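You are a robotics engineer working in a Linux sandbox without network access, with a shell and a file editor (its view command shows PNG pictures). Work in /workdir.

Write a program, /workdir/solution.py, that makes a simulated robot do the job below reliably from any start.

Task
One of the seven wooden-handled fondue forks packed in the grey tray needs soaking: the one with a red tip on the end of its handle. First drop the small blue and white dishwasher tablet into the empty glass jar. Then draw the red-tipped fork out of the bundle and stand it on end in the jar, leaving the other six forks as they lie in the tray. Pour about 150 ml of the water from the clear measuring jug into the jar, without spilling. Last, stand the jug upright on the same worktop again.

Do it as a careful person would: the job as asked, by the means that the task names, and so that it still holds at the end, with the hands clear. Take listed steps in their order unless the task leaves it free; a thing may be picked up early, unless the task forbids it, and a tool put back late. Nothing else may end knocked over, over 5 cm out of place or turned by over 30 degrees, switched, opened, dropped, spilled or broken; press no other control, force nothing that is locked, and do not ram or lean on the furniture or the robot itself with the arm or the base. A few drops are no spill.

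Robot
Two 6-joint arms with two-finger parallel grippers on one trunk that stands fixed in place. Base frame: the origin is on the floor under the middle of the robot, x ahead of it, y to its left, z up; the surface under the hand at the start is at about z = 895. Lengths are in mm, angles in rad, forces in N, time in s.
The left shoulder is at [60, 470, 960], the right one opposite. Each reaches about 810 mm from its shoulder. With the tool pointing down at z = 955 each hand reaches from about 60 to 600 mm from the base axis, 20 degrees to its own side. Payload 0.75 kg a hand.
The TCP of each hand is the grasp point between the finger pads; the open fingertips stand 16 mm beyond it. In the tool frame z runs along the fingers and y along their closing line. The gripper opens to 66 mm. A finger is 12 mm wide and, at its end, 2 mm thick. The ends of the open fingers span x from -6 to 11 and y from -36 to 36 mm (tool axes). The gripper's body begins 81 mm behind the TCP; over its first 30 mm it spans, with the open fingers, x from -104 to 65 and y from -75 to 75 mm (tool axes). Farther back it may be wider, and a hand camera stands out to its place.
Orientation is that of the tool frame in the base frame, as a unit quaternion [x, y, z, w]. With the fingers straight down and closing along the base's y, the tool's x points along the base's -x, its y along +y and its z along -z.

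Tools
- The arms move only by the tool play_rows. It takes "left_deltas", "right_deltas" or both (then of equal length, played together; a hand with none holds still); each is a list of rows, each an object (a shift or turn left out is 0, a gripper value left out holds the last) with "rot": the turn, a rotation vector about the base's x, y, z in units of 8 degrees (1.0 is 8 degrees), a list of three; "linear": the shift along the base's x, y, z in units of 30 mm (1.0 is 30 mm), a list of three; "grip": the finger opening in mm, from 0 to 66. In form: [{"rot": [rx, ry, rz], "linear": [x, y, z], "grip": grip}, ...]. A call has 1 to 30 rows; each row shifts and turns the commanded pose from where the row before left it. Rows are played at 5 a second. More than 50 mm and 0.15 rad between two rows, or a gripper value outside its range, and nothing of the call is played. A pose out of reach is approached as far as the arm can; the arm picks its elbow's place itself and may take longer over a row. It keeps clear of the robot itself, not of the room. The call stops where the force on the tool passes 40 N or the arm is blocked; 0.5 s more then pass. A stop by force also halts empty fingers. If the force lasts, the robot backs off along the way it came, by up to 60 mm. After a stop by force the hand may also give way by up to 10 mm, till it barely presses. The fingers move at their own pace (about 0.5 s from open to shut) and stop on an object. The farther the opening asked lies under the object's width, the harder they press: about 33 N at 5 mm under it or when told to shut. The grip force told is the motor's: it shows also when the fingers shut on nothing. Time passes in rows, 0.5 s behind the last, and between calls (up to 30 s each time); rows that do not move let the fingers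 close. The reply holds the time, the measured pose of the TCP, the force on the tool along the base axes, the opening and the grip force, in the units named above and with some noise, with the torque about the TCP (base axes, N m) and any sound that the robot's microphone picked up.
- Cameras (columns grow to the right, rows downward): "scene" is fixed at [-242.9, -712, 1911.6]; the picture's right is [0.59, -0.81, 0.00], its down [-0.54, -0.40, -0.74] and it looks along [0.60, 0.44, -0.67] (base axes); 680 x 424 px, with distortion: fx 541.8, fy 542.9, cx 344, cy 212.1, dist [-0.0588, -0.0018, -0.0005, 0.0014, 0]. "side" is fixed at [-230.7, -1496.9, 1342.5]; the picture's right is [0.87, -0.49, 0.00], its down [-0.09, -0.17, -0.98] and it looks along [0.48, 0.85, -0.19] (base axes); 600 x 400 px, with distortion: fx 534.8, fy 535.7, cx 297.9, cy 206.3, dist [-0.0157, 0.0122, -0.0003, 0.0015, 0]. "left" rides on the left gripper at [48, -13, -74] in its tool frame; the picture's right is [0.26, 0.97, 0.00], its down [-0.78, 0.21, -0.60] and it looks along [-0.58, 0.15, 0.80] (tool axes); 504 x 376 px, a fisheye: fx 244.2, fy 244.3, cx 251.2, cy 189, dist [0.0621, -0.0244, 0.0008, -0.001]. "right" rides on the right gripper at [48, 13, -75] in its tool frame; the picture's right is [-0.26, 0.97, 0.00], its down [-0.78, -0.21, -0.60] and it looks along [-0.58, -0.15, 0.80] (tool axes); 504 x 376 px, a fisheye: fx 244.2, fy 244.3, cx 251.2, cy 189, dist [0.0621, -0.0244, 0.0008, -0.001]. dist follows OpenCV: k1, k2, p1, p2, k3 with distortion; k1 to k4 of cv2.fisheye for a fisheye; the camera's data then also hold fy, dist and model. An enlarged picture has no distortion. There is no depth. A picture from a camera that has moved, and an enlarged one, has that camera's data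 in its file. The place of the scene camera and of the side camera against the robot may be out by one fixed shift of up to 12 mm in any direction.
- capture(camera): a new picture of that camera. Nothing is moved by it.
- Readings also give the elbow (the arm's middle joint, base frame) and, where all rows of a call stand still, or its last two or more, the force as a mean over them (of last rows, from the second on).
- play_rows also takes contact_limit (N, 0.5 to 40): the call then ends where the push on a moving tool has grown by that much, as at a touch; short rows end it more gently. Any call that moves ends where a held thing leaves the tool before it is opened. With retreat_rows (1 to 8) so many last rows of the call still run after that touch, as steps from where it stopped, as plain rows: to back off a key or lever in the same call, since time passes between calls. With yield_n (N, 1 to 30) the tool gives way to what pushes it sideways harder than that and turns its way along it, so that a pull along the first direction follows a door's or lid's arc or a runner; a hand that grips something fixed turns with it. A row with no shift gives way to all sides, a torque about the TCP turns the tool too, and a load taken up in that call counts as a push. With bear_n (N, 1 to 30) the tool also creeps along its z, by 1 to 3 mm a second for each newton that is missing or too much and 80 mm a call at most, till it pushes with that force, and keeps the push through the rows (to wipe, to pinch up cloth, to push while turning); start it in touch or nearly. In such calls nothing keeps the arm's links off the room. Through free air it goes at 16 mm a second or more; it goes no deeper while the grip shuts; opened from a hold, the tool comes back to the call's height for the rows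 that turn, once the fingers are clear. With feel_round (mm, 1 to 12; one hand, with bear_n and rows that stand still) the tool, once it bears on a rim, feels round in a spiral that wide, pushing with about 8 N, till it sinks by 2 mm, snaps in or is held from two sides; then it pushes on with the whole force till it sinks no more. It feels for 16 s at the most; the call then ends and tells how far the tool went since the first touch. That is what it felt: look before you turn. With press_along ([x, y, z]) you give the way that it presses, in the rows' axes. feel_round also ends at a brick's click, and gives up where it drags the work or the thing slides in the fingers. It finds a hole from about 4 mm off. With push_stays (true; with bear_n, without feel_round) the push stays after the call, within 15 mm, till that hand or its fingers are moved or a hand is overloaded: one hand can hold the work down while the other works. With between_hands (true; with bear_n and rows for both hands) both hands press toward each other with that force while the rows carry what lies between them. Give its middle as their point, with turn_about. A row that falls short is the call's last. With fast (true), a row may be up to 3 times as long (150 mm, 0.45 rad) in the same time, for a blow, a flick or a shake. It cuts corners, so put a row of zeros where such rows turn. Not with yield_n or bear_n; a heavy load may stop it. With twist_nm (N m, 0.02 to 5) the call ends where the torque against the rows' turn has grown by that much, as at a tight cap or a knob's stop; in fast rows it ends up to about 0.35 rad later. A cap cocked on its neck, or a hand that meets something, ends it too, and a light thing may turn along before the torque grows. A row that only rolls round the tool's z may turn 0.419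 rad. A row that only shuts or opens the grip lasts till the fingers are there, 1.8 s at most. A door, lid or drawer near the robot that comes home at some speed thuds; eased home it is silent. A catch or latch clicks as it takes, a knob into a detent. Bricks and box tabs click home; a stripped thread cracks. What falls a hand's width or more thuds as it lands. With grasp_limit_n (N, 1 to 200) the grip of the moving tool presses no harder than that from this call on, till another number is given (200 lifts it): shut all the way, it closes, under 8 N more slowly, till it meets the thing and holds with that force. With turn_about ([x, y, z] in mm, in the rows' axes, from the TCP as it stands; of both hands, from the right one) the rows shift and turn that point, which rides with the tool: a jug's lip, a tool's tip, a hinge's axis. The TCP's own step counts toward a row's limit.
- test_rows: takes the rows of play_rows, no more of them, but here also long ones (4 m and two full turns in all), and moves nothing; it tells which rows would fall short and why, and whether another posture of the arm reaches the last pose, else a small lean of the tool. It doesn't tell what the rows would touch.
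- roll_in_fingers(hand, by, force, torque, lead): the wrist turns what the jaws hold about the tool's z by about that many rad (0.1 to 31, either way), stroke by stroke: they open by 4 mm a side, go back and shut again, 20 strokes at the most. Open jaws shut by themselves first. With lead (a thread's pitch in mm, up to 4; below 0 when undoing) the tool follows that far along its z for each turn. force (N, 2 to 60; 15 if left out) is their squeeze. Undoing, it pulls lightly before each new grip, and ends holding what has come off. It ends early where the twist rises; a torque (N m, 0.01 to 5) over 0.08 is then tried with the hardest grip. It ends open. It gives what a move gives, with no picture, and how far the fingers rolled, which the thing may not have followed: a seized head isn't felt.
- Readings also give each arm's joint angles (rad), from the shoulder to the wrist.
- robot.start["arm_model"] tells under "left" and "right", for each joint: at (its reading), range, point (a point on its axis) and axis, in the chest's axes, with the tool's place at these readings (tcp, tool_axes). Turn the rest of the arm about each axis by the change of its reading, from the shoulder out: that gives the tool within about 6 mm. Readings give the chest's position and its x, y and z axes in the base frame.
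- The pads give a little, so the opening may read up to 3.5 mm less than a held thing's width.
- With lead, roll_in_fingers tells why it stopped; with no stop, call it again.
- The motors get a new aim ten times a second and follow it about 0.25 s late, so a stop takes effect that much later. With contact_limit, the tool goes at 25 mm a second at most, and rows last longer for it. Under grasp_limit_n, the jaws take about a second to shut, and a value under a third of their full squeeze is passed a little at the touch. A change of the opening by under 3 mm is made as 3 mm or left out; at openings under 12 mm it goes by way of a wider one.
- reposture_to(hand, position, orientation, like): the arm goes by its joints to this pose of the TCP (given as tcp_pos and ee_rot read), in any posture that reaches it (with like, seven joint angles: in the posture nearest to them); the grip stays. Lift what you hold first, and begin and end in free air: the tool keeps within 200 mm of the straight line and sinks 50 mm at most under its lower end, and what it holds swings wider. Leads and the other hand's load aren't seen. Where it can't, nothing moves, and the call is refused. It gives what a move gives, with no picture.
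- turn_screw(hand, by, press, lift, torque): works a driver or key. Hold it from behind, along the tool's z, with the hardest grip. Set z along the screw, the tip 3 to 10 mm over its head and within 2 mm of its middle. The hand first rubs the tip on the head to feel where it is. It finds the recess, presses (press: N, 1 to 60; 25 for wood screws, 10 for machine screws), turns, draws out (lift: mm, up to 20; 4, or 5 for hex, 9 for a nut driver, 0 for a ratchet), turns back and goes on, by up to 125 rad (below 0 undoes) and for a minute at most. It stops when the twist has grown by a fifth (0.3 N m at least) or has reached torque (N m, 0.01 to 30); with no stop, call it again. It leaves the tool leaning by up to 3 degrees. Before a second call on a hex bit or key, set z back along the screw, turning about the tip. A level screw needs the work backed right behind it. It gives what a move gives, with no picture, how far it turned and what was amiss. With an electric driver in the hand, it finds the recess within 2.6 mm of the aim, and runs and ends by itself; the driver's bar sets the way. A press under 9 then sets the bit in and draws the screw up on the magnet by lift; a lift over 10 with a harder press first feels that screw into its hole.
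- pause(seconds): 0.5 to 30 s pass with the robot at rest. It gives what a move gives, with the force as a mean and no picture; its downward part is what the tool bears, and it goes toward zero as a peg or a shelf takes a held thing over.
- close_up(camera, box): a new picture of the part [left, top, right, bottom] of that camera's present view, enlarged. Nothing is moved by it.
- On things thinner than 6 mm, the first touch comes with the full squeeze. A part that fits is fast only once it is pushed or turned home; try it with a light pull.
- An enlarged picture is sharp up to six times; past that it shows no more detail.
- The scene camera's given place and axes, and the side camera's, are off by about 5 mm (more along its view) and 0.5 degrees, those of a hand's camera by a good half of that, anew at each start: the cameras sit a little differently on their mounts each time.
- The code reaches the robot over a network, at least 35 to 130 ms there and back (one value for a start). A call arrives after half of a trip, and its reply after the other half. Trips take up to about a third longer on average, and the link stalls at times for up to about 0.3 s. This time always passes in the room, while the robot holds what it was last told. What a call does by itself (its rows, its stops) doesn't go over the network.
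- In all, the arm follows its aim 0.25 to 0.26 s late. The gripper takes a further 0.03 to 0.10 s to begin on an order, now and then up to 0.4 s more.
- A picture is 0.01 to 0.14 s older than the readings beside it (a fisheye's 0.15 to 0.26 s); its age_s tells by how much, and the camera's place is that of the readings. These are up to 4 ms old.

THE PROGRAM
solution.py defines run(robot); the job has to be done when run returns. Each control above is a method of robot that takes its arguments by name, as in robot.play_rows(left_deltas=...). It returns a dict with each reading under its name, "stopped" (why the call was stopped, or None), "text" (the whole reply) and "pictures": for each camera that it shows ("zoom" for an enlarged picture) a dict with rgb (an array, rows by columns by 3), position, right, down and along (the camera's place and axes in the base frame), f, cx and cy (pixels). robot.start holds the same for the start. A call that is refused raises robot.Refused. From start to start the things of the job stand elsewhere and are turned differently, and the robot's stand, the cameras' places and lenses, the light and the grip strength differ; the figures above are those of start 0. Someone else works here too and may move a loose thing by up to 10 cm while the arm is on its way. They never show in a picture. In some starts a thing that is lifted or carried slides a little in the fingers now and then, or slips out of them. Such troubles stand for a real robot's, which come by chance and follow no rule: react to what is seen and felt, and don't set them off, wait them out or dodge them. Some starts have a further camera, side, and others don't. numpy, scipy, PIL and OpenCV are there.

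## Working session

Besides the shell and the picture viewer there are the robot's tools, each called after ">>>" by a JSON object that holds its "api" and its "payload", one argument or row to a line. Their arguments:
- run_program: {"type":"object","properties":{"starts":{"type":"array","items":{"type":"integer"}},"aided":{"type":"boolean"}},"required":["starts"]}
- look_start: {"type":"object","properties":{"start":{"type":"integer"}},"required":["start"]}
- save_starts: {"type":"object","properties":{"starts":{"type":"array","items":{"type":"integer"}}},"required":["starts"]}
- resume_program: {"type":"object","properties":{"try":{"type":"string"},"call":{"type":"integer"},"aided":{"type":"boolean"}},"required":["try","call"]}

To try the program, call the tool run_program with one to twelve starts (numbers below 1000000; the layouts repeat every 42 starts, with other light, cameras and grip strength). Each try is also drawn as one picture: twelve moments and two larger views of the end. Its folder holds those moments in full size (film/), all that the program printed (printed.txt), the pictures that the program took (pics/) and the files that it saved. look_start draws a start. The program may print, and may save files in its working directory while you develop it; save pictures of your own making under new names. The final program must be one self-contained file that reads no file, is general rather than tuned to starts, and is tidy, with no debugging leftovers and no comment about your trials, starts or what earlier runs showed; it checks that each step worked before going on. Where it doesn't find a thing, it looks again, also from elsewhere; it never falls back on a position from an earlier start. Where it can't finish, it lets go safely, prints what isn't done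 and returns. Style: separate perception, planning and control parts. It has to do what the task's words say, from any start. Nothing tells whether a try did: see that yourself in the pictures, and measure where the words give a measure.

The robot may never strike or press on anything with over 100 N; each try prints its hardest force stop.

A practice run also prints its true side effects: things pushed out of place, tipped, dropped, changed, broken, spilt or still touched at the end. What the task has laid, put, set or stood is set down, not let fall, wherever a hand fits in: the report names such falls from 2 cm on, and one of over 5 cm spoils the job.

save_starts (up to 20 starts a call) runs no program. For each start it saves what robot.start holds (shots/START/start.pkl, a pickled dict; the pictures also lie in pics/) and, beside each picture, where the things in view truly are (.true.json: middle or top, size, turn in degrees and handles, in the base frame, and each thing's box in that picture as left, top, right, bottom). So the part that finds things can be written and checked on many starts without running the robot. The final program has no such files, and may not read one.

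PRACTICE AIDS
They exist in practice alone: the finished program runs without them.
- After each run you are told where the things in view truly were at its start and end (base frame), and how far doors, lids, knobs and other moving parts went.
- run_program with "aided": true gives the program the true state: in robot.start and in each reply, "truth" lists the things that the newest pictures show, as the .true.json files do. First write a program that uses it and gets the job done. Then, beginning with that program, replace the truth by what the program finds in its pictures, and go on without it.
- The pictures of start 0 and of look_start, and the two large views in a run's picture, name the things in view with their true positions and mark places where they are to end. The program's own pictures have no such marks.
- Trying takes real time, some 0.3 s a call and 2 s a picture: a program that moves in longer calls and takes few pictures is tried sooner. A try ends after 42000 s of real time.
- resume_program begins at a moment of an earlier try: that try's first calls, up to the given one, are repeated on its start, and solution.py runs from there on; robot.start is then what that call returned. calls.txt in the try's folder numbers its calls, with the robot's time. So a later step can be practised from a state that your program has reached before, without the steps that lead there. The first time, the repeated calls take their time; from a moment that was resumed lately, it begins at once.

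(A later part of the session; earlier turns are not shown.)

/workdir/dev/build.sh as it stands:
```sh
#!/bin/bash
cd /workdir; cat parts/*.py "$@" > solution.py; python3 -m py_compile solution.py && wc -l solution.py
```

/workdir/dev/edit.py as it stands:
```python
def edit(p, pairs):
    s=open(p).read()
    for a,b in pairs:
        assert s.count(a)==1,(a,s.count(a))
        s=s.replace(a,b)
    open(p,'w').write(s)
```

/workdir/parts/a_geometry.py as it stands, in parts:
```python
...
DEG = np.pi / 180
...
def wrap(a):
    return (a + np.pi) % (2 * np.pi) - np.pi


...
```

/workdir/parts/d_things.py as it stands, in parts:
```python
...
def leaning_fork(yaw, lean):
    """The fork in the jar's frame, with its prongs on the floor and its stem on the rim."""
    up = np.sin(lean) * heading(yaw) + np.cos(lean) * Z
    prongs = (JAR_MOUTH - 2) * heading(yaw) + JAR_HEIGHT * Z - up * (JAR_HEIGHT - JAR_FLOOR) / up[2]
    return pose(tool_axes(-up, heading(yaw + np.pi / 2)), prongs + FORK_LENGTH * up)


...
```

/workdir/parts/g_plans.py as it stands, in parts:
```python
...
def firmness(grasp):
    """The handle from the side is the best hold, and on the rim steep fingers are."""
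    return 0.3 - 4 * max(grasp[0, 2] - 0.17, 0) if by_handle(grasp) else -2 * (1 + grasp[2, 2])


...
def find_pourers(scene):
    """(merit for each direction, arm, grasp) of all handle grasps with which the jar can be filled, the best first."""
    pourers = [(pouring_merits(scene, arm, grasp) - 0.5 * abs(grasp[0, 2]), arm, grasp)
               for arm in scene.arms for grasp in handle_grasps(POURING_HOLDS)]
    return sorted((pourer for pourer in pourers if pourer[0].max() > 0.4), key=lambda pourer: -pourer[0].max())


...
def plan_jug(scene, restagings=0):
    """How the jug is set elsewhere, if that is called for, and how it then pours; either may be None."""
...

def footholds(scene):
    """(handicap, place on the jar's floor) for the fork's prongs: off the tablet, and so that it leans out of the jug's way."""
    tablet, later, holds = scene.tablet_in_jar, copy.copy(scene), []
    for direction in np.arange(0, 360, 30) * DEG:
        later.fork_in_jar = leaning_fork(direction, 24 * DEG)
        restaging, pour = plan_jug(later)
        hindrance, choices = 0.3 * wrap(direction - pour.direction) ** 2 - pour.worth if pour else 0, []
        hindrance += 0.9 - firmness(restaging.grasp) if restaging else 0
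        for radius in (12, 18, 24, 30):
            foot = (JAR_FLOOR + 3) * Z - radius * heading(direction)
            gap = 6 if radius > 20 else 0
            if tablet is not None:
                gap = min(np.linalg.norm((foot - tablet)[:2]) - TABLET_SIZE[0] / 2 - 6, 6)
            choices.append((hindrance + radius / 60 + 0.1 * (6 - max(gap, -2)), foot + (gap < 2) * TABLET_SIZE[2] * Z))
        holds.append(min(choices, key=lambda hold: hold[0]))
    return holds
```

```bash
cd /workdir && export OMP_NUM_THREADS=1 && python3 - <<'E'
import sys; sys.path.insert(0,'dev')
from edit import edit
edit('parts/g_plans.py',[('''def footholds(scene):
    """(handicap, place on the jar's floor) for the fork's prongs: off the tablet, and so that it leans out of the jug's way."""
    tablet, later, holds = scene.tablet_in_jar, copy.copy(scene), []
    for direction in np.arange(0, 360, 30) * DEG:
        later.fork_in_jar = leaning_fork(direction, 24 * DEG)
        restaging, pour = plan_jug(later)
        hindrance, choices = 0.3 * wrap(direction - pour.direction) ** 2 - pour.worth if pour else 0, []
        hindrance += 0.9 - firmness(restaging.grasp) if restaging else 0
''','''def pouring_prospect(scene, direction):
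    """How well the water can be poured once the fork stands in the jar and leans in a direction."""
    later = copy.copy(scene)
    later.fork_in_jar = leaning_fork(direction, 24 * DEG)
    restaging, pour = plan_jug(later)
    detour = 0.9 - firmness(restaging.grasp) if restaging else 0
    if pour:
        return pour.worth - detour - 0.3 * wrap(direction - pour.direction) ** 2
    return max((pourer[0].max() for pourer in find_pourers(later)), default=-3) * 2 - (2 + detour if restaging else 7)


def footholds(scene):
    """(handicap, place on the jar's floor) for the fork's prongs: off the tablet, and so that it leans out of the jug's way."""
    tablet, holds = scene.tablet_in_jar, []
    for direction in np.arange(0, 360, 30) * DEG:
        prospect, choices = pouring_prospect(scene, direction), []
'''),("choices.append((hindrance + radius / 60 + 0.1 * (6 - max(gap, -2)), foot","choices.append((radius / 60 + 0.1 * (6 - max(gap, -2)) - prospect, foot")])
E
(N=3 timeout 550 python3 dev/t_margin.py 18 0 > out/m_a.txt 2>&1 &) ; N=3 timeout 550 python3 dev/t_margin.py 29 25 > out/m_b.txt 2>&1; sleep 20; cat out/m_a.txt out/m_b.txt
```

```text
18 [30] rH80,40>rH90,40>rH90,40>lH-90,40 5.7 | [-90] rH80,20>lH90,20 5.8 | [30] rH80,20>lH-80,40 5.7 30s
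29 [0] lH-75,35>lH-90,40 5.5 | [0] lH-80,30 3.9 | [0] lH-75,35>lH-80,40 5.0 19s
25 [-30] rR84/0,70>rH80,40 5.7 | [-30] rR109/25,70>rH90,20 5.7 | [-30] rR84/0,70>rH80,40 5.6 30s
```

```bash
cd /workdir && export OMP_NUM_THREADS=1 && cat out/m_a.txt; (N=2 timeout 570 python3 dev/t_margin.py $(seq 1 20) > out/m_a.txt 2>&1 &) ; N=2 timeout 570 python3 dev/t_margin.py $(seq 21 41) > out/m_b.txt 2>&1; cat out/m_a.txt out/m_b.txt
```

```text
18 [30] rH80,40>rH90,40>rH90,40>lH-90,40 5.7 | [-90] rH80,20>lH90,20 5.8 | [30] rH80,20>lH-80,40 5.7 30s
1 [120] rR-122/155,50>rH-100,20 5.6 | [120] rR-122/155,50>rH-100,20 5.6 36s
2 [30] rR72/155,50>rH90,20 5.9 | [30] rR72/155,50>rH90,20 5.9 57s
3 [-120] rH100,30>lH90,20 5.7 | [0] rH90,40 4.9 53s
4 [30] lR47/130,50>lH-80,40 5.3 | [30] lR47/130,50>lH-80,40 5.7 15s
5 [0] rH90,40 5.8 | [0] rH90,40 5.8 21s
6 [0] rH90,40 5.8 | [0] rH90,40 5.8 17s
7 [-30] rR72/155,50>lH90,20 5.7 | [-120] rR72/155,50>lH90,20 5.7 19s
8 [-90] lH-100,30>lH80,20 5.6 | [60] lH-100,30>lH-90,40 5.1 12s
9 [-150] rH100,30>lH80,40 5.5 | [-150] rH100,30>lH80,40 5.2 43s
10 [120] rH-100,20 5.2 | [120] rH-100,30 5.1 29s
11 [-60] rH100,30>lH90,20 5.8 | [-90] rH100,30>lH90,20 5.9 21s
12 [30] rH90,20 5.9 | [-90] rH90,40 5.2 19s
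13 [-120] rH100,20>lH90,20 5.5 | [0] rH100,30 4.9 20s
14 [90] rR47/130,50>rH-100,20 5.7 | [-60] rH100,30>lH100,20 5.5 30s
15 [-90] rH100,30>lH100,20 5.7 | [-90] rH100,30>lH90,20 5.7 11s
16 [-30] rH-75,35>lH-80,30 5.3 | [-30] rH-80,30>lH-80,30 5.3 20s
17 [90] rH-90,40 5.7 | [90] rH-90,40 5.7 20s
18 [30] rH80,40>rH90,40>rH90,40>lH-90,40 5.7 | [-90] rH80,20>lH90,20 5.8 17s
19 [-90] rR-72/-155,50>lH90,40 5.3 | [-90] rR-72/-155,50>lH80,40>lH80,40 4.8 76s
20 [0] rR-71/-155,70>rH90,30 5.6 | [0] rR-71/-155,70>rH90,20 5.9 32s
21 [-120] rR-97/-180,50>lH90,20 5.8 | [-120] rR72/155,50>lH100,20 5.5 44s
22 [-120] rH100,30>lH90,20 5.5 | [-120] rH100,30>lH90,20 5.3 25s
23 [30] rH68,40>rH90,20 5.9 | [0] rH80,40 4.5 23s
24 [-150] lH80,40 5.3 | [-150] lH80,40 5.1 61s
25 [-30] rR84/0,70>rH80,40 5.7 | [-30] rR109/25,70>rH90,20 5.7 18s
26 [0] rH80,30 5.4 | [-30] rH80,30 5.5 16s
27 [-60] rH100,20>lH90,20 5.9 | [-90] rH80,20>lH80,30 5.7 16s
28 [-60] rR47/130,50>lH90,30 4.9 | [60] lH100,30>lH-80,40 4.8 20s
29 [0] lH-75,35>lH-90,40 5.5 | [0] lH-80,30 3.9 11s
30 [0] rH90,30 4.5 | [120] rH80,30>rH-100,20 5.0 33s
31 [-60] rH90,20>lH90,40 5.8 | [-60] rH90,20>lH90,20 5.9 17s
32 [0] rR-122/155,50>rH100,20 4.8 | [0] rR-122/155,50>rH100,20 4.6 26s
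33 [30] rH-80,40>lH-90,40 5.4 | [30] rH-80,40>lH-90,40 5.4 23s
34 [90] rR147/-130,50>rH-100,20 5.3 | [90] rR122/-155,50>rH-100,30 5.3 28s
35 [-60] lH-100,30>lH90,30 5.8 | [0] rH-80,40>lH-100,20 4.3 20s
36 [-30] rH-80,40>lH-90,40 5.5 | [-30] rH-75,35>lH-90,40 5.5 25s
37 [30] rH75,35>lH-90,40 5.3 | [-90] lH-68,40>lH90,20 5.9 11s
38 [-30] rH-75,26>lH-90,30 5.8 | [-30] rH-75,26>lH-90,40 5.6 66s
39 [30] rH90,20 5.9 | [0] rH90,20 5.9 14s
40 [120] rH-100,20 5.0 | [-30] rH-90,40>rH90,30 5.1 62s
```

```bash
cd /workdir && export OMP_NUM_THREADS=1 && (N=2 timeout 300 python3 dev/t_margin.py 0 > out/m_a.txt 2>&1 &) ; N=2 timeout 300 python3 dev/t_margin.py 41 > out/m_b.txt 2>&1; sleep 60; cat out/m_a.txt out/m_b.txt; dev/build.sh dev/rec.py; mkdir -p out/parts_042 && cp parts/* out/parts_042/; df -h . | tail -1; du -sh runs
```

```text
0 [-30] rR-97/-180,50>lH90,20 5.0 | [150] rR-47/-130,50>rH-90,20 3.9 44s
41 [0] rH-68,40>lH-80,40 5.6 | [0] rH-100,30>lH-90,40 5.5 32s
2475 solution.py
/dev/vda        252G  7.0G   75G   9% /
5.3G	runs
```

>>> {"api": "run_program", "payload": {
  "starts": [1082,1083,1084,1085,1163,1159]
}}

```text
start 1082: the program ran to its end; ended at 487 s after 265 calls; force stops 4, the hardest at 40 N; side effects: measuring jug is still touched; picture: runs/042_start1082/film.png
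truly, at the start (base frame, mm): dishwasher tablet middle [274.0, 105.0, 902.0], turned -25.0 degrees; empty jar middle [390.0, 138.0, 957.0], turned -90.0 degrees; fondue fork middle [320.0, -69.0, 916.0], turned -90.0 degrees; empty jar top [390.0, 138.0, 901.0], turned -90.0 degrees; measuring jug middle [487.0, -44.0, 965.0], turned -100.0 degrees; right worktop top [430.0, -400.0, 895.0], turned -90.0 degrees; fondue fork middle [299.0, -69.0, 916.0], turned -90.0 degrees; fondue fork middle [341.0, -69.0, 916.0], turned -90.0 degrees; tap spout middle [605.0, 540.0, 1033.0], turned to 0.0 degrees (shut -25.0, open 55.0); thermometer button middle [316.0, -732.0, 917.0], slid to -0.0 (shut 0.0, open 5.0); kettle switch middle [553.0, -588.0, 933.0], turned to 0.0 degrees (shut 0.0, open 14.0); kettle lid middle [651.0, -535.0, 1110.0], turned to -0.0 degrees (shut 0.0, open 82.0); probe thermometer middle [352.0, -831.0, 904.0], turned -160.0 degrees; kettle middle [650.0, -563.0, 1009.0], turned -90.0 degrees; kitchen tap lever middle [714.0, 502.0, 1085.0], turned to -0.0 degrees (shut 0.0, open 32.0); smoked jug middle [586.0, 532.0, 1472.0], turned -90.0 degrees
truly, at the end (base frame, mm): dishwasher tablet middle [385.0, 145.0, 908.0], turned 179.0 degrees; empty jar middle [390.0, 138.0, 957.0], turned -90.0 degrees; fondue fork middle [371.0, 154.0, 1012.0], turned -64.0 degrees; empty jar top [390.0, 138.0, 901.0], turned -90.0 degrees; measuring jug middle [491.0, -34.0, 1011.0], turned -98.0 degrees; right worktop top [430.0, -400.0, 895.0], turned -90.0 degrees; fondue fork middle [296.0, -70.0, 916.0], turned -90.0 degrees; fondue fork middle [341.0, -69.0, 916.0], turned -90.0 degrees; fondue fork middle [383.0, -69.0, 916.0], turned -90.0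 degrees; fondue fork middle [362.0, -69.0, 916.0], turned -90.0 degrees; fork tray middle [320.0, -72.0, 910.0], turned 0.0 degrees; wooden block middle [660.0, -85.0, 1005.0], turned -90.0 degrees; fondue fork middle [278.0, -69.0, 916.0], turned -90.0 degrees; fondue fork middle [257.0, -69.0, 916.0], turned -90.0 degrees; compost bucket middle [655.0, 115.0, 963.0], turned -90.0 degrees; top cutlery drawer middle [445.0, -75.0, 796.0], slid to 0.0 (shut 0.0, open 410.0)
truly, parts that move: tap spout turns from -25 (shut) to 55 (open) degrees: 0 at the start, 0 to 0 on the way, 0 at the end; thermometer button slides from 0 (shut) to 5 (open) mm: -0 at the start, -0 to -0 on the way, -0 at the end; kettle switch turns from 0 (shut) to 14 (open) degrees: 0 at the start, 0 to 0 on the way, 0 at the end; kettle lid turns from 0 (shut) to 82 (open) degrees: -0 at the start, -0 to -0 on the way, -0 at the end; kitchen tap lever turns from 0 (shut) to 32 (open) degrees: -0 at the start, -0 to -0 on the way, -0 at the end; cooker front left knob turns from 180 (shut) to 0 (open) degrees: 180 at the start, 180 to 180 on the way, 180 at the end; top cutlery drawer slides from 0 (shut) to 410 (open) mm: 0 at the start, 0 to 0 on the way, 0 at the end; soap pump slides from 0 (shut) to 12 (open) mm: -0 at the start, -0 to -0 on the way, -0 at the end
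While dropping the tablet into the jar: the tablet has been moved.
Going on slowly: the right arm was stopped in row 12 (right hand): the force on the tool passed its limit at 40 N (the readings are from after the stop); the commanded pose is now the measured one
While pouring the water: the right arm was stopped in row 6 (right hand): the force on the tool passed its limit at 40 N (the readings are from after the stop); the commanded pose is now the measured one.
Going on slowly: the right arm was stopped in row 4 (right hand): the force on the tool passed its limit at 40 N (the readings are from after the stop); the commanded pose is now the measured one
Given up: the right arm was stopped in row 6 (right hand): the force on the tool passed its limit at 40 N (the readings are from after the stop); the commanded pose is now the measured one. Not done: pouring the water.
The hands could not be cleared either: the right arm cannot reach that far.

start 1083: the program ran to its end; ended at 739 s after 432 calls; force stops 0; side effects: none; picture: runs/042_start1083/film.png
truly, at the start (base frame, mm): dishwasher tablet middle [313.0, 158.0, 902.0], turned -2.0 degrees; empty jar middle [471.0, 88.0, 957.0], turned -177.0 degrees; fondue fork middle [320.0, -22.0, 916.0], turned -90.0 degrees; empty jar top [471.0, 88.0, 901.0], turned -177.0 degrees; measuring jug middle [495.0, -84.0, 965.0], turned 103.0 degrees; right worktop top [430.0, -350.0, 895.0], turned -90.0 degrees; fondue fork middle [299.0, -22.0, 916.0], turned -90.0 degrees; fondue fork middle [341.0, -22.0, 916.0], turned -90.0 degrees; thermometer button middle [316.0, -682.0, 917.0], slid to -0.0 (shut 0.0, open 5.0); kettle switch middle [553.0, -538.0, 933.0], turned to 0.0 degrees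 (shut 0.0, open 14.0); tap spout middle [605.0, 590.0, 1033.0], turned to 0.0 degrees (shut -25.0, open 55.0); kettle lid middle [651.0, -485.0, 1110.0], turned to -0.0 degrees (shut 0.0, open 82.0); probe thermometer middle [352.0, -781.0, 904.0], turned -160.0 degrees; kettle middle [650.0, -513.0, 1009.0], turned -90.0 degrees; top utensil drawer middle [445.0, -605.0, 796.0], slid to 0.0 (shut 0.0, open 410.0); kitchen tap lever middle [714.0, 552.0, 1085.0], turned to -0.0 degrees (shut 0.0, open 32.0)
truly, at the end (base frame, mm): dishwasher tablet middle [475.0, 72.0, 908.0], turned 63.0 degrees; empty jar middle [465.0, 84.0, 957.0], turned -176.0 degrees; fondue fork middle [485.0, 96.0, 1012.0], turned -150.0 degrees; empty jar top [465.0, 84.0, 901.0], turned -176.0 degrees; measuring jug middle [475.0, -68.0, 965.0], turned 23.0 degrees; right worktop top [430.0, -350.0, 895.0], turned -90.0 degrees; fondue fork middle [297.0, -22.0, 916.0], turned -90.0 degrees; fondue fork middle [340.0, -21.0, 916.0], turned -90.0 degrees; thermometer button middle [316.0, -682.0, 917.0], slid to -0.0 (shut 0.0, open 5.0); probe thermometer middle [352.0, -781.0, 904.0], turned -160.0 degrees; cooker front left knob middle [230.0, -970.0, 857.0], turned to 180.0 degrees (shut 180.0, open 0.0)
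truly, parts that move: thermometer button slides from 0 (shut) to 5 (open) mm: -0 at the start, -0 to -0 on the way, -0 at the end; kettle switch turns from 0 (shut) to 14 (open) degrees: 0 at the start, 0 to 0 on the way, 0 at the end; tap spout turns from -25 (shut) to 55 (open) degrees: 0 at the start, 0 to 0 on the way, 0 at the end; kettle lid turns from 0 (shut) to 82 (open) degrees: -0 at the start, -0 to -0 on the way, -0 at the end; top utensil drawer slides from 0 (shut) to 410 (open) mm: 0 at the start, 0 to 0 on the way, 0 at the end; kitchen tap lever turns from 0 (shut) to 32 (open) degrees: -0 at the start, -0 to -0 on the way, -0 at the end; cooker front left knob turns from 180 (shut) to 0 (open) degrees: 180 at the start, 180 to 180 on the way, 180 at the end; top cutlery drawer slides from 0 (shut) to 410 (open) mm: 0 at the start, 0 to 0 on the way, 0 at the end
While dropping the tablet into the jar: the left arm was stopped in row 8 (left hand): the held thing left the tool; the commanded pose is now the measured one.
Done: the tablet and the fork are in the jar, with about 140 ml of water.

start 1084: the program ran to its end; ended at 676 s after 376 calls; force stops 0; side effects: none; picture: runs/042_start1084/film.png
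truly, at the start (base frame, mm): dishwasher tablet middle [313.0, -5.0, 902.0], turned 115.0 degrees; empty jar middle [435.0, 25.0, 957.0], turned -8.0 degrees; fondue fork middle [320.0, -226.0, 916.0], turned -90.0 degrees; empty jar top [435.0, 25.0, 901.0], turned -8.0 degrees; measuring jug middle [543.0, -122.0, 965.0], turned 180.0 degrees; right worktop top [430.0, -250.0, 895.0], turned -90.0 degrees; fondue fork middle [299.0, -226.0, 916.0], turned -90.0 degrees; fondue fork middle [341.0, -226.0, 916.0], turned -90.0 degrees; thermometer button middle [316.0, -582.0, 917.0], slid to -0.0 (shut 0.0, open 5.0); probe thermometer middle [352.0, -681.0, 904.0], turned -160.0 degrees; kettle switch middle [553.0, -438.0, 933.0], turned to 0.0 degrees (shut 0.0, open 14.0); fork tray middle [320.0, -229.0, 910.0], turned 0.0 degrees; kettle lid middle [651.0, -385.0, 1110.0], turned to -0.0 degrees (shut 0.0, open 82.0); fondue fork middle [278.0, -226.0, 916.0], turned -90.0 degrees; fondue fork middle [257.0, -226.0, 916.0], turned -90.0 degrees; fondue fork middle [362.0, -226.0, 916.0], turned -90.0 degrees
truly, at the end (base frame, mm): dishwasher tablet middle [422.0, 28.0, 908.0], turned -23.0 degrees; empty jar middle [435.0, 26.0, 957.0], turned -8.0 degrees; fondue fork middle [425.0, 49.0, 1008.0], turned -68.0 degrees; empty jar top [435.0, 26.0, 901.0], turned -8.0 degrees; measuring jug middle [540.0, -140.0, 965.0], turned 139.0 degrees; right worktop top [430.0, -250.0, 895.0], turned -90.0 degrees; fondue fork middle [299.0, -226.0, 916.0], turned -90.0 degrees; fondue fork middle [341.0, -226.0, 916.0], turned -90.0 degrees; thermometer button middle [316.0, -582.0, 917.0], slid to -0.0 (shut 0.0, open 5.0); probe thermometer middle [352.0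, -681.0, 904.0], turned -160.0 degrees; cooker front left knob middle [230.0, -870.0, 857.0], turned to 180.0 degrees (shut 180.0, open 0.0); cooker back left knob middle [230.0, -974.0, 857.0], turned to 180.0 degrees (shut 180.0, open 0.0)
truly, parts that move: thermometer button slides from 0 (shut) to 5 (open) mm: -0 at the start, -0 to -0 on the way, -0 at the end; kettle switch turns from 0 (shut) to 14 (open) degrees: 0 at the start, 0 to 0 on the way, 0 at the end; kettle lid turns from 0 (shut) to 82 (open) degrees: -0 at the start, -0 to -0 on the way, -0 at the end; cooker front left knob turns from 180 (shut) to 0 (open) degrees: 180 at the start, 180 to 180 on the way, 180 at the end; tap spout turns from -25 (shut) to 55 (open) degrees: 0 at the start, 0 to 0 on the way, 0 at the end; cooker back left knob turns from 180 (shut) to 0 (open) degrees: 180 at the start, 180 to 180 on the way, 180 at the end; top cutlery drawer slides from 0 (shut) to 410 (open) mm: 0 at the start, 0 to 0 on the way, 0 at the end; compost bucket handle turns from 0 (shut) to 170 (open) degrees: -0 at the start, -0 to -0 on the way, -0 at the end
Done: the tablet and the fork are in the jar, with about 129 ml of water.

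start 1085: the program ran to its end; ended at 742 s after 423 calls; force stops 0; side effects: none; picture: runs/042_start1085/film.png
truly, at the start (base frame, mm): dishwasher tablet middle [285.0, 207.0, 902.0], turned 58.0 degrees; empty jar middle [459.0, 134.0, 957.0], turned -91.0 degrees; fondue fork middle [320.0, 27.0, 916.0], turned -90.0 degrees; empty jar top [459.0, 134.0, 901.0], turned -91.0 degrees; measuring jug middle [496.0, -43.0, 965.0], turned 69.0 degrees; right worktop top [430.0, -300.0, 895.0], turned -90.0 degrees; fondue fork middle [299.0, 27.0, 916.0], turned -90.0 degrees; fondue fork middle [341.0, 27.0, 916.0], turned -90.0 degrees; thermometer button middle [316.0, -632.0, 917.0], slid to -0.0 (shut 0.0, open 5.0); probe thermometer middle [352.0, -731.0, 904.0], turned -160.0 degrees; kettle switch middle [553.0, -488.0, 933.0], turned to 0.0 degrees (shut 0.0, open 14.0); kettle lid middle [651.0, -435.0, 1110.0], turned to -0.0 degrees (shut 0.0, open 82.0); tap spout middle [605.0, 640.0, 1033.0], turned to 0.0 degrees (shut -25.0, open 55.0); kettle middle [650.0, -463.0, 1009.0], turned -90.0 degrees; top utensil drawer middle [445.0, -555.0, 796.0], slid to 0.0 (shut 0.0, open 410.0); kettle base middle [650.0, -432.0, 906.0], turned -90.0 degrees
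truly, at the end (base frame, mm): dishwasher tablet middle [465.0, 139.0, 908.0], turned 59.0 degrees; empty jar middle [459.0, 134.0, 957.0], turned -91.0 degrees; fondue fork middle [459.0, 159.0, 1008.0], turned -91.0 degrees; empty jar top [459.0, 134.0, 901.0], turned -91.0 degrees; measuring jug middle [484.0, -27.0, 965.0], turned 7.0 degrees; right worktop top [430.0, -300.0, 895.0], turned -90.0 degrees; fondue fork middle [298.0, 26.0, 916.0], turned -90.0 degrees; fondue fork middle [340.0, 26.0, 916.0], turned -90.0 degrees; thermometer button middle [316.0, -632.0, 917.0], slid to -0.0 (shut 0.0, open 5.0); probe thermometer middle [352.0, -731.0, 904.0], turned -160.0 degrees; cooker front left knob middle [230.0, -920.0, 857.0], turned to 180.0 degrees (shut 180.0, open 0.0)
truly, parts that move: thermometer button slides from 0 (shut) to 5 (open) mm: -0 at the start, -0 to -0 on the way, -0 at the end; kettle switch turns from 0 (shut) to 14 (open) degrees: 0 at the start, 0 to 0 on the way, 0 at the end; kettle lid turns from 0 (shut) to 82 (open) degrees: -0 at the start, -0 to -0 on the way, -0 at the end; tap spout turns from -25 (shut) to 55 (open) degrees: 0 at the start, 0 to 0 on the way, 0 at the end; top utensil drawer slides from 0 (shut) to 410 (open) mm: 0 at the start, 0 to 0 on the way, 0 at the end; cooker front left knob turns from 180 (shut) to 0 (open) degrees: 180 at the start, 180 to 180 on the way, 180 at the end; kitchen tap lever turns from 0 (shut) to 32 (open) degrees: -0 at the start, -0 to -0 on the way, -0 at the end; top cutlery drawer slides from 0 (shut) to 410 (open) mm: 0 at the start, 0 to 0 on the way, 0 at the end
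Done: the tablet and the fork are in the jar, with about 143 ml of water.

start 1163: the program ran to its end; ended at 639 s after 383 calls; force stops 0; side effects: none; picture: runs/042_start1163/film.png
truly, at the start (base frame, mm): dishwasher tablet middle [364.0, 193.0, 902.0], turned 133.0 degrees; empty jar middle [490.0, 223.0, 957.0], turned -90.0 degrees; fondue fork middle [420.0, 16.0, 916.0], turned -90.0 degrees; empty jar top [490.0, 223.0, 901.0], turned -90.0 degrees; measuring jug middle [612.0, 10.0, 965.0], turned 6.0 degrees; right worktop top [530.0, -300.0, 895.0], turned -90.0 degrees; fondue fork middle [399.0, 16.0, 916.0], turned -90.0 degrees; fondue fork middle [441.0, 16.0, 916.0], turned -90.0 degrees; thermometer button middle [416.0, -632.0, 917.0], slid to -0.0 (shut 0.0, open 5.0); probe thermometer middle [452.0, -731.0, 904.0], turned -160.0 degrees; kettle switch middle [653.0, -488.0, 933.0], turned to 0.0 degrees (shut 0.0, open 14.0); top utensil drawer middle [545.0, -555.0, 796.0], slid to 0.0 (shut 0.0, open 410.0)
truly, at the end (base frame, mm): dishwasher tablet middle [490.0, 215.0, 908.0], turned -151.0 degrees; empty jar middle [490.0, 223.0, 957.0], turned -90.0 degrees; fondue fork middle [512.0, 211.0, 1008.0], turned 152.0 degrees; empty jar top [490.0, 223.0, 901.0], turned -90.0 degrees; measuring jug middle [555.0, 5.0, 965.0], turned 6.0 degrees; right worktop top [530.0, -300.0, 895.0], turned -90.0 degrees; fondue fork middle [396.0, 15.0, 916.0], turned -90.0 degrees; fondue fork middle [441.0, 16.0, 916.0], turned -90.0 degrees; thermometer button middle [416.0, -632.0, 917.0], slid to -0.0 (shut 0.0, open 5.0); probe thermometer middle [452.0, -731.0, 904.0], turned -160.0 degrees; cooker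 front left knob middle [330.0, -920.0, 857.0], turned to 180.0 degrees (shut 180.0, open 0.0)
truly, parts that move: thermometer button slides from 0 (shut) to 5 (open) mm: -0 at the start, -0 to -0 on the way, -0 at the end; kettle switch turns from 0 (shut) to 14 (open) degrees: 0 at the start, 0 to 0 on the way, 0 at the end; top utensil drawer slides from 0 (shut) to 410 (open) mm: 0 at the start, 0 to 0 on the way, 0 at the end; cooker front left knob turns from 180 (shut) to 0 (open) degrees: 180 at the start, 180 to 180 on the way, 180 at the end; kettle lid turns from 0 (shut) to 82 (open) degrees: -0 at the start, -0 to -0 on the way, -0 at the end; top cutlery drawer slides from 0 (shut) to 410 (open) mm: 0 at the start, 0 to 0 on the way, 0 at the end; tap spout turns from -25 (shut) to 55 (open) degrees: 0 at the start, 0 to 0 on the way, 0 at the end; compost bucket handle turns from 0 (shut) to 170 (open) degrees: -0 at the start, -0 to -0 on the way, -0 at the end
Done: the tablet and the fork are in the jar, with about 152 ml of water.

start 1159: the program ran to its end; ended at 630 s after 368 calls; force stops 0; side effects: spilled 7 ml or g; something was spilt; picture: runs/042_start1159/film.png
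truly, at the start (base frame, mm): dishwasher tablet middle [286.0, -132.0, 902.0], turned -67.0 degrees; empty jar middle [518.0, -173.0, 957.0], turned -117.0 degrees; fondue fork middle [320.0, -346.0, 916.0], turned -90.0 degrees; empty jar top [518.0, -173.0, 901.0], turned -117.0 degrees; measuring jug middle [468.0, -376.0, 965.0], turned 95.0 degrees; right worktop top [430.0, -350.0, 895.0], turned -90.0 degrees; fondue fork middle [299.0, -346.0, 916.0], turned -90.0 degrees; fondue fork middle [341.0, -346.0, 916.0], turned -90.0 degrees; fondue fork middle [278.0, -346.0, 916.0], turned -90.0 degrees; fondue fork middle [257.0, -346.0, 916.0], turned -90.0 degrees; fondue fork middle [362.0, -346.0, 916.0], turned -90.0 degrees; fondue fork middle [383.0, -346.0, 916.0], turned -90.0 degrees; fork tray middle [320.0, -349.0, 910.0], turned 0.0 degrees; tap spout middle [605.0, 590.0, 1033.0], turned to 0.0 degrees (shut -25.0, open 55.0); kettle lid middle [651.0, -485.0, 1110.0], turned to -0.0 degrees (shut 0.0, open 82.0); kitchen tap lever middle [714.0, 552.0, 1085.0], turned to -0.0 degrees (shut 0.0, open 32.0)
truly, at the end (base frame, mm): dishwasher tablet middle [521.0, -185.0, 908.0], turned 3.0 degrees; empty jar middle [518.0, -173.0, 957.0], turned -117.0 degrees; fondue fork middle [540.0, -182.0, 1011.0], turned 155.0 degrees; empty jar top [518.0, -173.0, 901.0], turned -117.0 degrees; measuring jug middle [476.0, -360.0, 965.0], turned 14.0 degrees; right worktop top [430.0, -350.0, 895.0], turned -90.0 degrees; fondue fork middle [295.0, -347.0, 916.0], turned -89.0 degrees; fondue fork middle [344.0, -347.0, 916.0], turned -91.0 degrees; thermometer button middle [316.0, -682.0, 917.0], slid to -0.0 (shut 0.0, open 5.0); probe thermometer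 middle [352.0, -781.0, 904.0], turned -160.0 degrees; cooker front left knob middle [230.0, -970.0, 857.0], turned to 180.0 degrees (shut 180.0, open 0.0)
truly, parts that move: tap spout turns from -25 (shut) to 55 (open) degrees: 0 at the start, 0 to 0 on the way, 0 at the end; kettle lid turns from 0 (shut) to 82 (open) degrees: -0 at the start, -0 to -0 on the way, -0 at the end; kitchen tap lever turns from 0 (shut) to 32 (open) degrees: -0 at the start, -0 to -0 on the way, -0 at the end; thermometer button slides from 0 (shut) to 5 (open) mm: -0 at the start, -0 to -0 on the way, -0 at the end; cooker front left knob turns from 180 (shut) to 0 (open) degrees: 180 at the start, 180 to 180 on the way, 180 at the end; kettle switch turns from 0 (shut) to 14 (open) degrees: 0 at the start, 0 to 0 on the way, 0 at the end; top cutlery drawer slides from 0 (shut) to 410 (open) mm: 0 at the start, 0 to 0 on the way, 0 at the end; soap pump slides from 0 (shut) to 12 (open) mm: -0 at the start, -0 to -0 on the way, -0 at the end
Done: the tablet and the fork are in the jar, with about 147 ml of water.
```

```bash
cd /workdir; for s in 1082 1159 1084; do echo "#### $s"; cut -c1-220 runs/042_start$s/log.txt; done
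```

```text
#### 1082
      tablet shares [0.0, 0.0, 0.0, 0.17, 0.0, 0.08]
      tablet likeness [0.89, 0.13, 0.46, 0.47] [276. 105.  11.]
      tablet likeness [0.18, 0.02, 0.18, 0.17] [343.  48.  31.]
      wood [116. 107.  92.]
      standing votes 0.22 rival 4.0 12
      levels [47.5, 46.2, 47.2, 47.3]
   found [[276.0, 106.0], [322.0, 55.0], [393.0, 137.0], [485.0, -69.0]] -100 in jar False False water 217
== drop_tablet [25]
      tablet again [0.] [-18.5 -18.5   0.   -0.   -0.  -91.8]
While dropping the tablet into the jar: the tablet has been moved.
   at [30]
      tablet shares [0.0, 0.0, 0.0, 0.0, 0.0, 0.0, 0.08]
      tablet likeness [0.91, 0.07, 0.53, 0.53] [315. 157.  11.]
      tablet likeness [0.17, 0.07, 0.15, 0.16] [343.  50.  34.]
      wood [124. 115.  99.]
      standing votes 0.21 rival 4.99 13
      levels [47.6, 46.6, 47.6, 47.6]
   found [[315.0, 157.0], [322.0, 55.0], [393.0, 137.0], [485.0, -69.0]] -100 in jar False False water 217
== drop_tablet [66]
      tablet again [0.91] [1.1 1.9 0.  0.  0.  0.9]
      tablet again [0.87] [-0.2 -0.4  0.   0.   0.   0.1]
      opening [25.3, 25.3, 25.2]
      refind 1.21 [-0.7, 1.5]
      refind 1.15 [-0.1, -0.7]
      tablet shares [1.0, 1.0, 1.0, 1.0, 1.0, 0.96, 1.0]
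      tablet likeness [0.17, 0.03, 0.08, 0.14] [343.  50.  34.]
      wood [123. 114.  98.]
      standing votes 0.26 rival 3.0 13
      levels [47.6, 46.3, 47.4, 47.5]
   found [None, [322.0, 55.0], [392.0, 137.0], [485.0, -69.0]] -100 in jar True False water 217
== stand_fork [140]
      wood [41.]
      wood [41.]
      wood [35.]
   fork shut left 85 [ 1.7 -0.7 -0.5] 2.1
      opening [8.8, 8.8, 8.8]
   held [[-3.1, -2.0, -1.0], [-3.4, -4.4, -1.0]]
      refind 1.26 [-0.0, 0.3]
   down [-0.4 -0.2  3.7] prongs [ 10.2 -16.8  13.4]
      tablet shares [1.0, 1.0, 1.0, 1.0, 1.0, 1.0, 0.96]
      wood [27. 31. 23.]
      standing votes 3.99 rival 2.0 13
      levels [47.6, 46.5, 47.3, 47.9]
   found [None, [404.0, 131.0], [393.0, 137.0], [485.0, -69.0]] -100 in jar True True water 217
== fill_jar [234]
   restage right [-25. -39. 128.] [ 455. -249.] 180
      refind 1.31 [0.1, 3.1]
      refind 1.3 [0.1, 2.7]
      opening [7.8, 7.8, 6.0]
      held 1.19 51 [-20  15   4   7   7   6] tilt 10.6
Going on slowly: the right arm was stopped in row 12 (right hand): the force on the tool passed its limit at 40 N (the readings are from after the stop); the commanded pose is now the measured one
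While pouring the water: the right arm was stopped in row 6 (right hand): the force on the tool passed its limit at 40 N (the readings are from after the stop); the commanded pose is now the measured one.
   at [260]
Going on slowly: the right arm was stopped in row 4 (right hand): the force on the tool passed its limit at 40 N (the readings are from after the stop); the commanded pose is now the measured one
Given up: the right arm was stopped in row 6 (right hand): the force on the tool passed its limit at 40 N (the readings are from after the stop); the commanded pose is now the measured one. Not done: pouring the water.
The hands could not be cleared either: the right arm cannot reach that far.
#### 1159
      tablet shares [0.0, 0.0, 0.0, 0.0, 0.0, 1.0, 0.0, 0.0]
      tablet likeness [0.87, 0.07, 0.56, 0.54] [ 284. -134.   11.]
      tablet likeness [0.17, -0.01, 0.09, 0.15] [ 339. -229.   34.]
      wood [67. 63. 60.]
      standing votes 0.0 rival 3.99 10
      levels [48.0, 47.8]
   found [[284.0, -134.0], [317.0, -223.0], [517.0, -177.0], [464.0, -357.0]] 94 in jar False False water 220
== drop_tablet [23]
      tablet again [0.94] [0.8 1.3 0.  0.  0.  0.9]
      tablet again [0.92] [-0.4 -0.2  0.   0.   0.  -0. ]
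      opening [25.3, 25.3, 25.3]
      refind 1.16 [-0.2, -1.3]
      refind 1.19 [-0.1, 0.2]
      tablet shares [1.0, 1.0, 1.0, 1.0, 0.96, 1.0, 0.92, 1.0, 1.0, 1.0]
      tablet likeness [0.19, -0.02, 0.17, 0.14] [ 339. -229.   34.]
      wood [52. 49. 47.]
      standing votes 0.0 rival 3.98 11
      levels [48.2, 49.1, 46.5]
   found [None, [317.0, -222.0], [518.0, -178.0], [464.0, -357.0]] 94 in jar True False water 221
== stand_fork [92]
      wood [43.]
      wood [41.]
      wood [37.]
   fork shut right 85 [0.5 1.9 1.5] 2.1
      opening [8.8, 8.8, 8.8]
   held [[-0.0, -1.5, 4.4], [-1.3, 2.9, 4.3]]
      refind 1.22 [0.5, -0.3]
   down [-1.1  0.8  2.2] prongs [-20.9  11.7  10.6]
      tablet shares [1.0, 1.0, 1.0, 1.0, 0.96, 1.0, 0.83, 1.0, 1.0, 1.0]
      standing votes 2.99 rival 0 11
      levels [48.2, 48.5, 46.4, 45.5]
   found [None, None, [517.0, -177.0], [464.0, -357.0]] 94 in jar True True water 221
== fill_jar [185]
   restage right [-15.  44. 126.] [ 524. -327.] 0
      refind 1.28 [-2.1, 2.8]
      refind 1.28 [-2.0, 3.2]
      opening [3.4, 3.4, 3.4]
      held 1.11 51 [ 13 -13   4  -7  -2   7] tilt 2.8
   put down [ 524. -327.] -0.4
      tablet shares [0.83, 0.92, 1.0, 1.0, 0.96, 1.0, 0.71, 1.0, 1.0]
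      standing votes 2.35 rival 0 10
      levels [47.3, 45.5, 45.1, 48.4]
   found [None, None, [517.0, -177.0], [525.0, -325.0]] 0 in jar True True water 219
== fill_jar [252]
   pour right [-86.   8.  78.] 300 3.9
      refind 1.16 [1.9, 8.2]
      refind 1.02 [2.2, 7.8]
         others [(1.02, [2.2, 7.8]), (0.75, [19.7, 43.5])]
      opening [8.3, 8.2, 8.2]
      held 1.08 1 [-1  0 -3 -2  2  1] tilt 7.7
      refind 0.93 [-0.6, -0.4]
         others [(0.93, [-0.6, -0.4]), (0.63, [-12.3, -50.2])]
      held 1.22 1 [ 0  0  0  0 -1 -3] tilt 1.3
      held 1.2 1 [ 1 -1  1  0 -1  0] tilt 28.8
      held 1.15 1 [-1  0 -1  0  0  0] tilt 50.1
      refind 0.97 [-0.1, 0.3]
         others [(0.97, [-0.1, 0.3]), (0.62, [-13.9, -37.8])]
      held 1.19 1 [-1 -1  2  0  0  0] tilt 58.0
   water 219 ready 58.5 [312]
   read tilt 79.9 of 80.2 lip [-5.1  9.1 23.8]
      bands [[0.005, 19.0], [0.034, 29.75]]
   in the jar 136
      held 1.24 1 [ 1  0 -2  0 -1  0] tilt 0.5
   put down [ 494. -357.] 0.7
      tablet shares [1.0, 1.0, 0.88, 0.92, 0.83, 0.88, 0.0, 0.67, 0.67]
      standing votes 2.98 rival 0 10
      levels [18.6, 19.5, 18.9]
   found [None, None, [518.0, -177.0], [497.0, -360.0]] 13 in jar True True water 73
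Done: the tablet and the fork are in the jar, with about 147 ml of water.
#### 1084
      tablet shares [0.0, 0.0, 0.0, 0.0, 0.0, 0.0, 0.0, 0.0]
      tablet likeness [0.93, 0.1, 0.63, 0.62] [312.  -3.  11.]
      tablet likeness [0.17, -0.02, 0.13, 0.15] [ 340. -105.   34.]
      wood [86. 81. 74.]
      standing votes 0.0 rival 5.98 12
      levels [47.7, 47.8, 48.2, 47.7, 47.1, 46.6]
   found [[312.0, -4.0], [319.0, -99.0], [435.0, 26.0], [519.0, -121.0]] 179 in jar False False water 219
== drop_tablet [25]
      tablet again [0.93] [ 0.1  0.5  0.   0.   0.  -1.5]
      tablet again [0.95] [-0.7  0.2  0.   0.   0.   1.6]
      opening [25.4, 25.4, 25.4]
      refind 1.11 [-0.7, -1.5]
      refind 1.13 [-0.0, 0.2]
      tablet shares [1.0, 1.0, 0.5, 0.67, 0.75, 1.0, 0.75, 1.0, 1.0]
      tablet likeness [0.21, 0.02, 0.13, 0.17] [ 339. -103.   37.]
      wood [82. 78. 70.]
      standing votes 0.0 rival 5.99 13
      levels [47.7, 47.9, 48.4, 47.8, 46.5, 46.9]
   found [None, [319.0, -99.0], [435.0, 27.0], [519.0, -121.0]] 179 in jar True False water 219
== stand_fork [102]
      wood [42.]
      wood [47.]
      wood [39.]
   fork shut right 85 [0.4 1.  0.7] 1.5
      opening [9.0, 9.0, 9.0]
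   held [[-2.0, -0.6, -3.5], [2.7, 0.4, -3.5]]
      refind 1.1 [0.4, -0.9]
   down [-2.1  1.3  6. ] prongs [ 13.2 -18.3  15.4]
      tablet shares [1.0, 1.0, 0.46, 0.71, 0.75, 1.0, 0.75, 1.0, 1.0]
      wood [34. 29. 30.]
      standing votes 8.84 rival 4.0 13
      levels [47.7, 47.8, 48.5, 47.7, 46.7, 47.4]
   found [None, [410.0, -62.0], [435.0, 26.0], [519.0, -121.0]] 179 in jar True True water 219
== fill_jar [188]
   restage right [ -6.  46. 128.] [ 489. -121.] 160
      refind 1.23 [-0.1, 1.3]
      refind 1.15 [-0.6, 1.3]
      opening [5.1, 4.3, 4.3]
      held 0.79 51 [ -8 -11   4  -7   1  -7] tilt 3.0
   put down [ 489. -121.] 1.7
      tablet shares [1.0, 1.0, 0.5, 0.67, 0.71, 1.0, 0.75, 1.0]
      wood [31. 29. 29.]
      standing votes 7.86 rival 4.0 12
      levels [48.0, 48.1, 47.8, 47.8]
   found [None, [410.0, -61.0], [435.0, 26.0], [493.0, -114.0]] 156 in jar True True water 219
== fill_jar [260]
   pour right [-88.  -8.  79.] 105 5.8
      refind 0.96 [-3.4, -0.4]
         others [(0.97, [-142.9, -55.5]), (0.96, [-3.4, -0.4])]
      refind 1.13 [0.2, -1.6]
      opening [8.6, 8.2, 8.2]
      held 1.26 1 [-2 -9  2  0 -1 -3] tilt 4.9
      refind 1.23 [0.1, 0.4]
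      held 1.19 1 [-2  2 -8  1  1  0] tilt 1.4
      held 1.18 1 [0 0 3 0 1 0] tilt 30.5
      held 1.16 1 [2 1 1 1 0 0] tilt 50.2
      refind 1.27 [0.1, -0.1]
      held 1.19 1 [0 0 0 0 0 0] tilt 58.7
   water 219 ready 58.5 [317]
   read tilt 80.1 of 80.3 lip [ 2.2 -9.  19.6]
      bands [[0.035, 34.5], [0.035, 33.5]]
   in the jar 160
      held 1.24 1 [-1 -2  0 -1 -2  0] tilt 2.4
   put down [ 519. -121.] -0.6
      tablet shares [0.83, 0.88, 0.25, 0.08, 0.17, 0.29, 0.0, 0.17]
      wood [31. 27. 28.]
      standing votes 7.83 rival 4.0 12
      levels [22.5, 22.5, 21.2, 22.2, 22.3]
   found [None, [410.0, -60.0], [435.0, 27.0], [522.0, -124.0]] 139 in jar False True water 90
Done: the tablet and the fork are in the jar, with about 129 ml of water.
```

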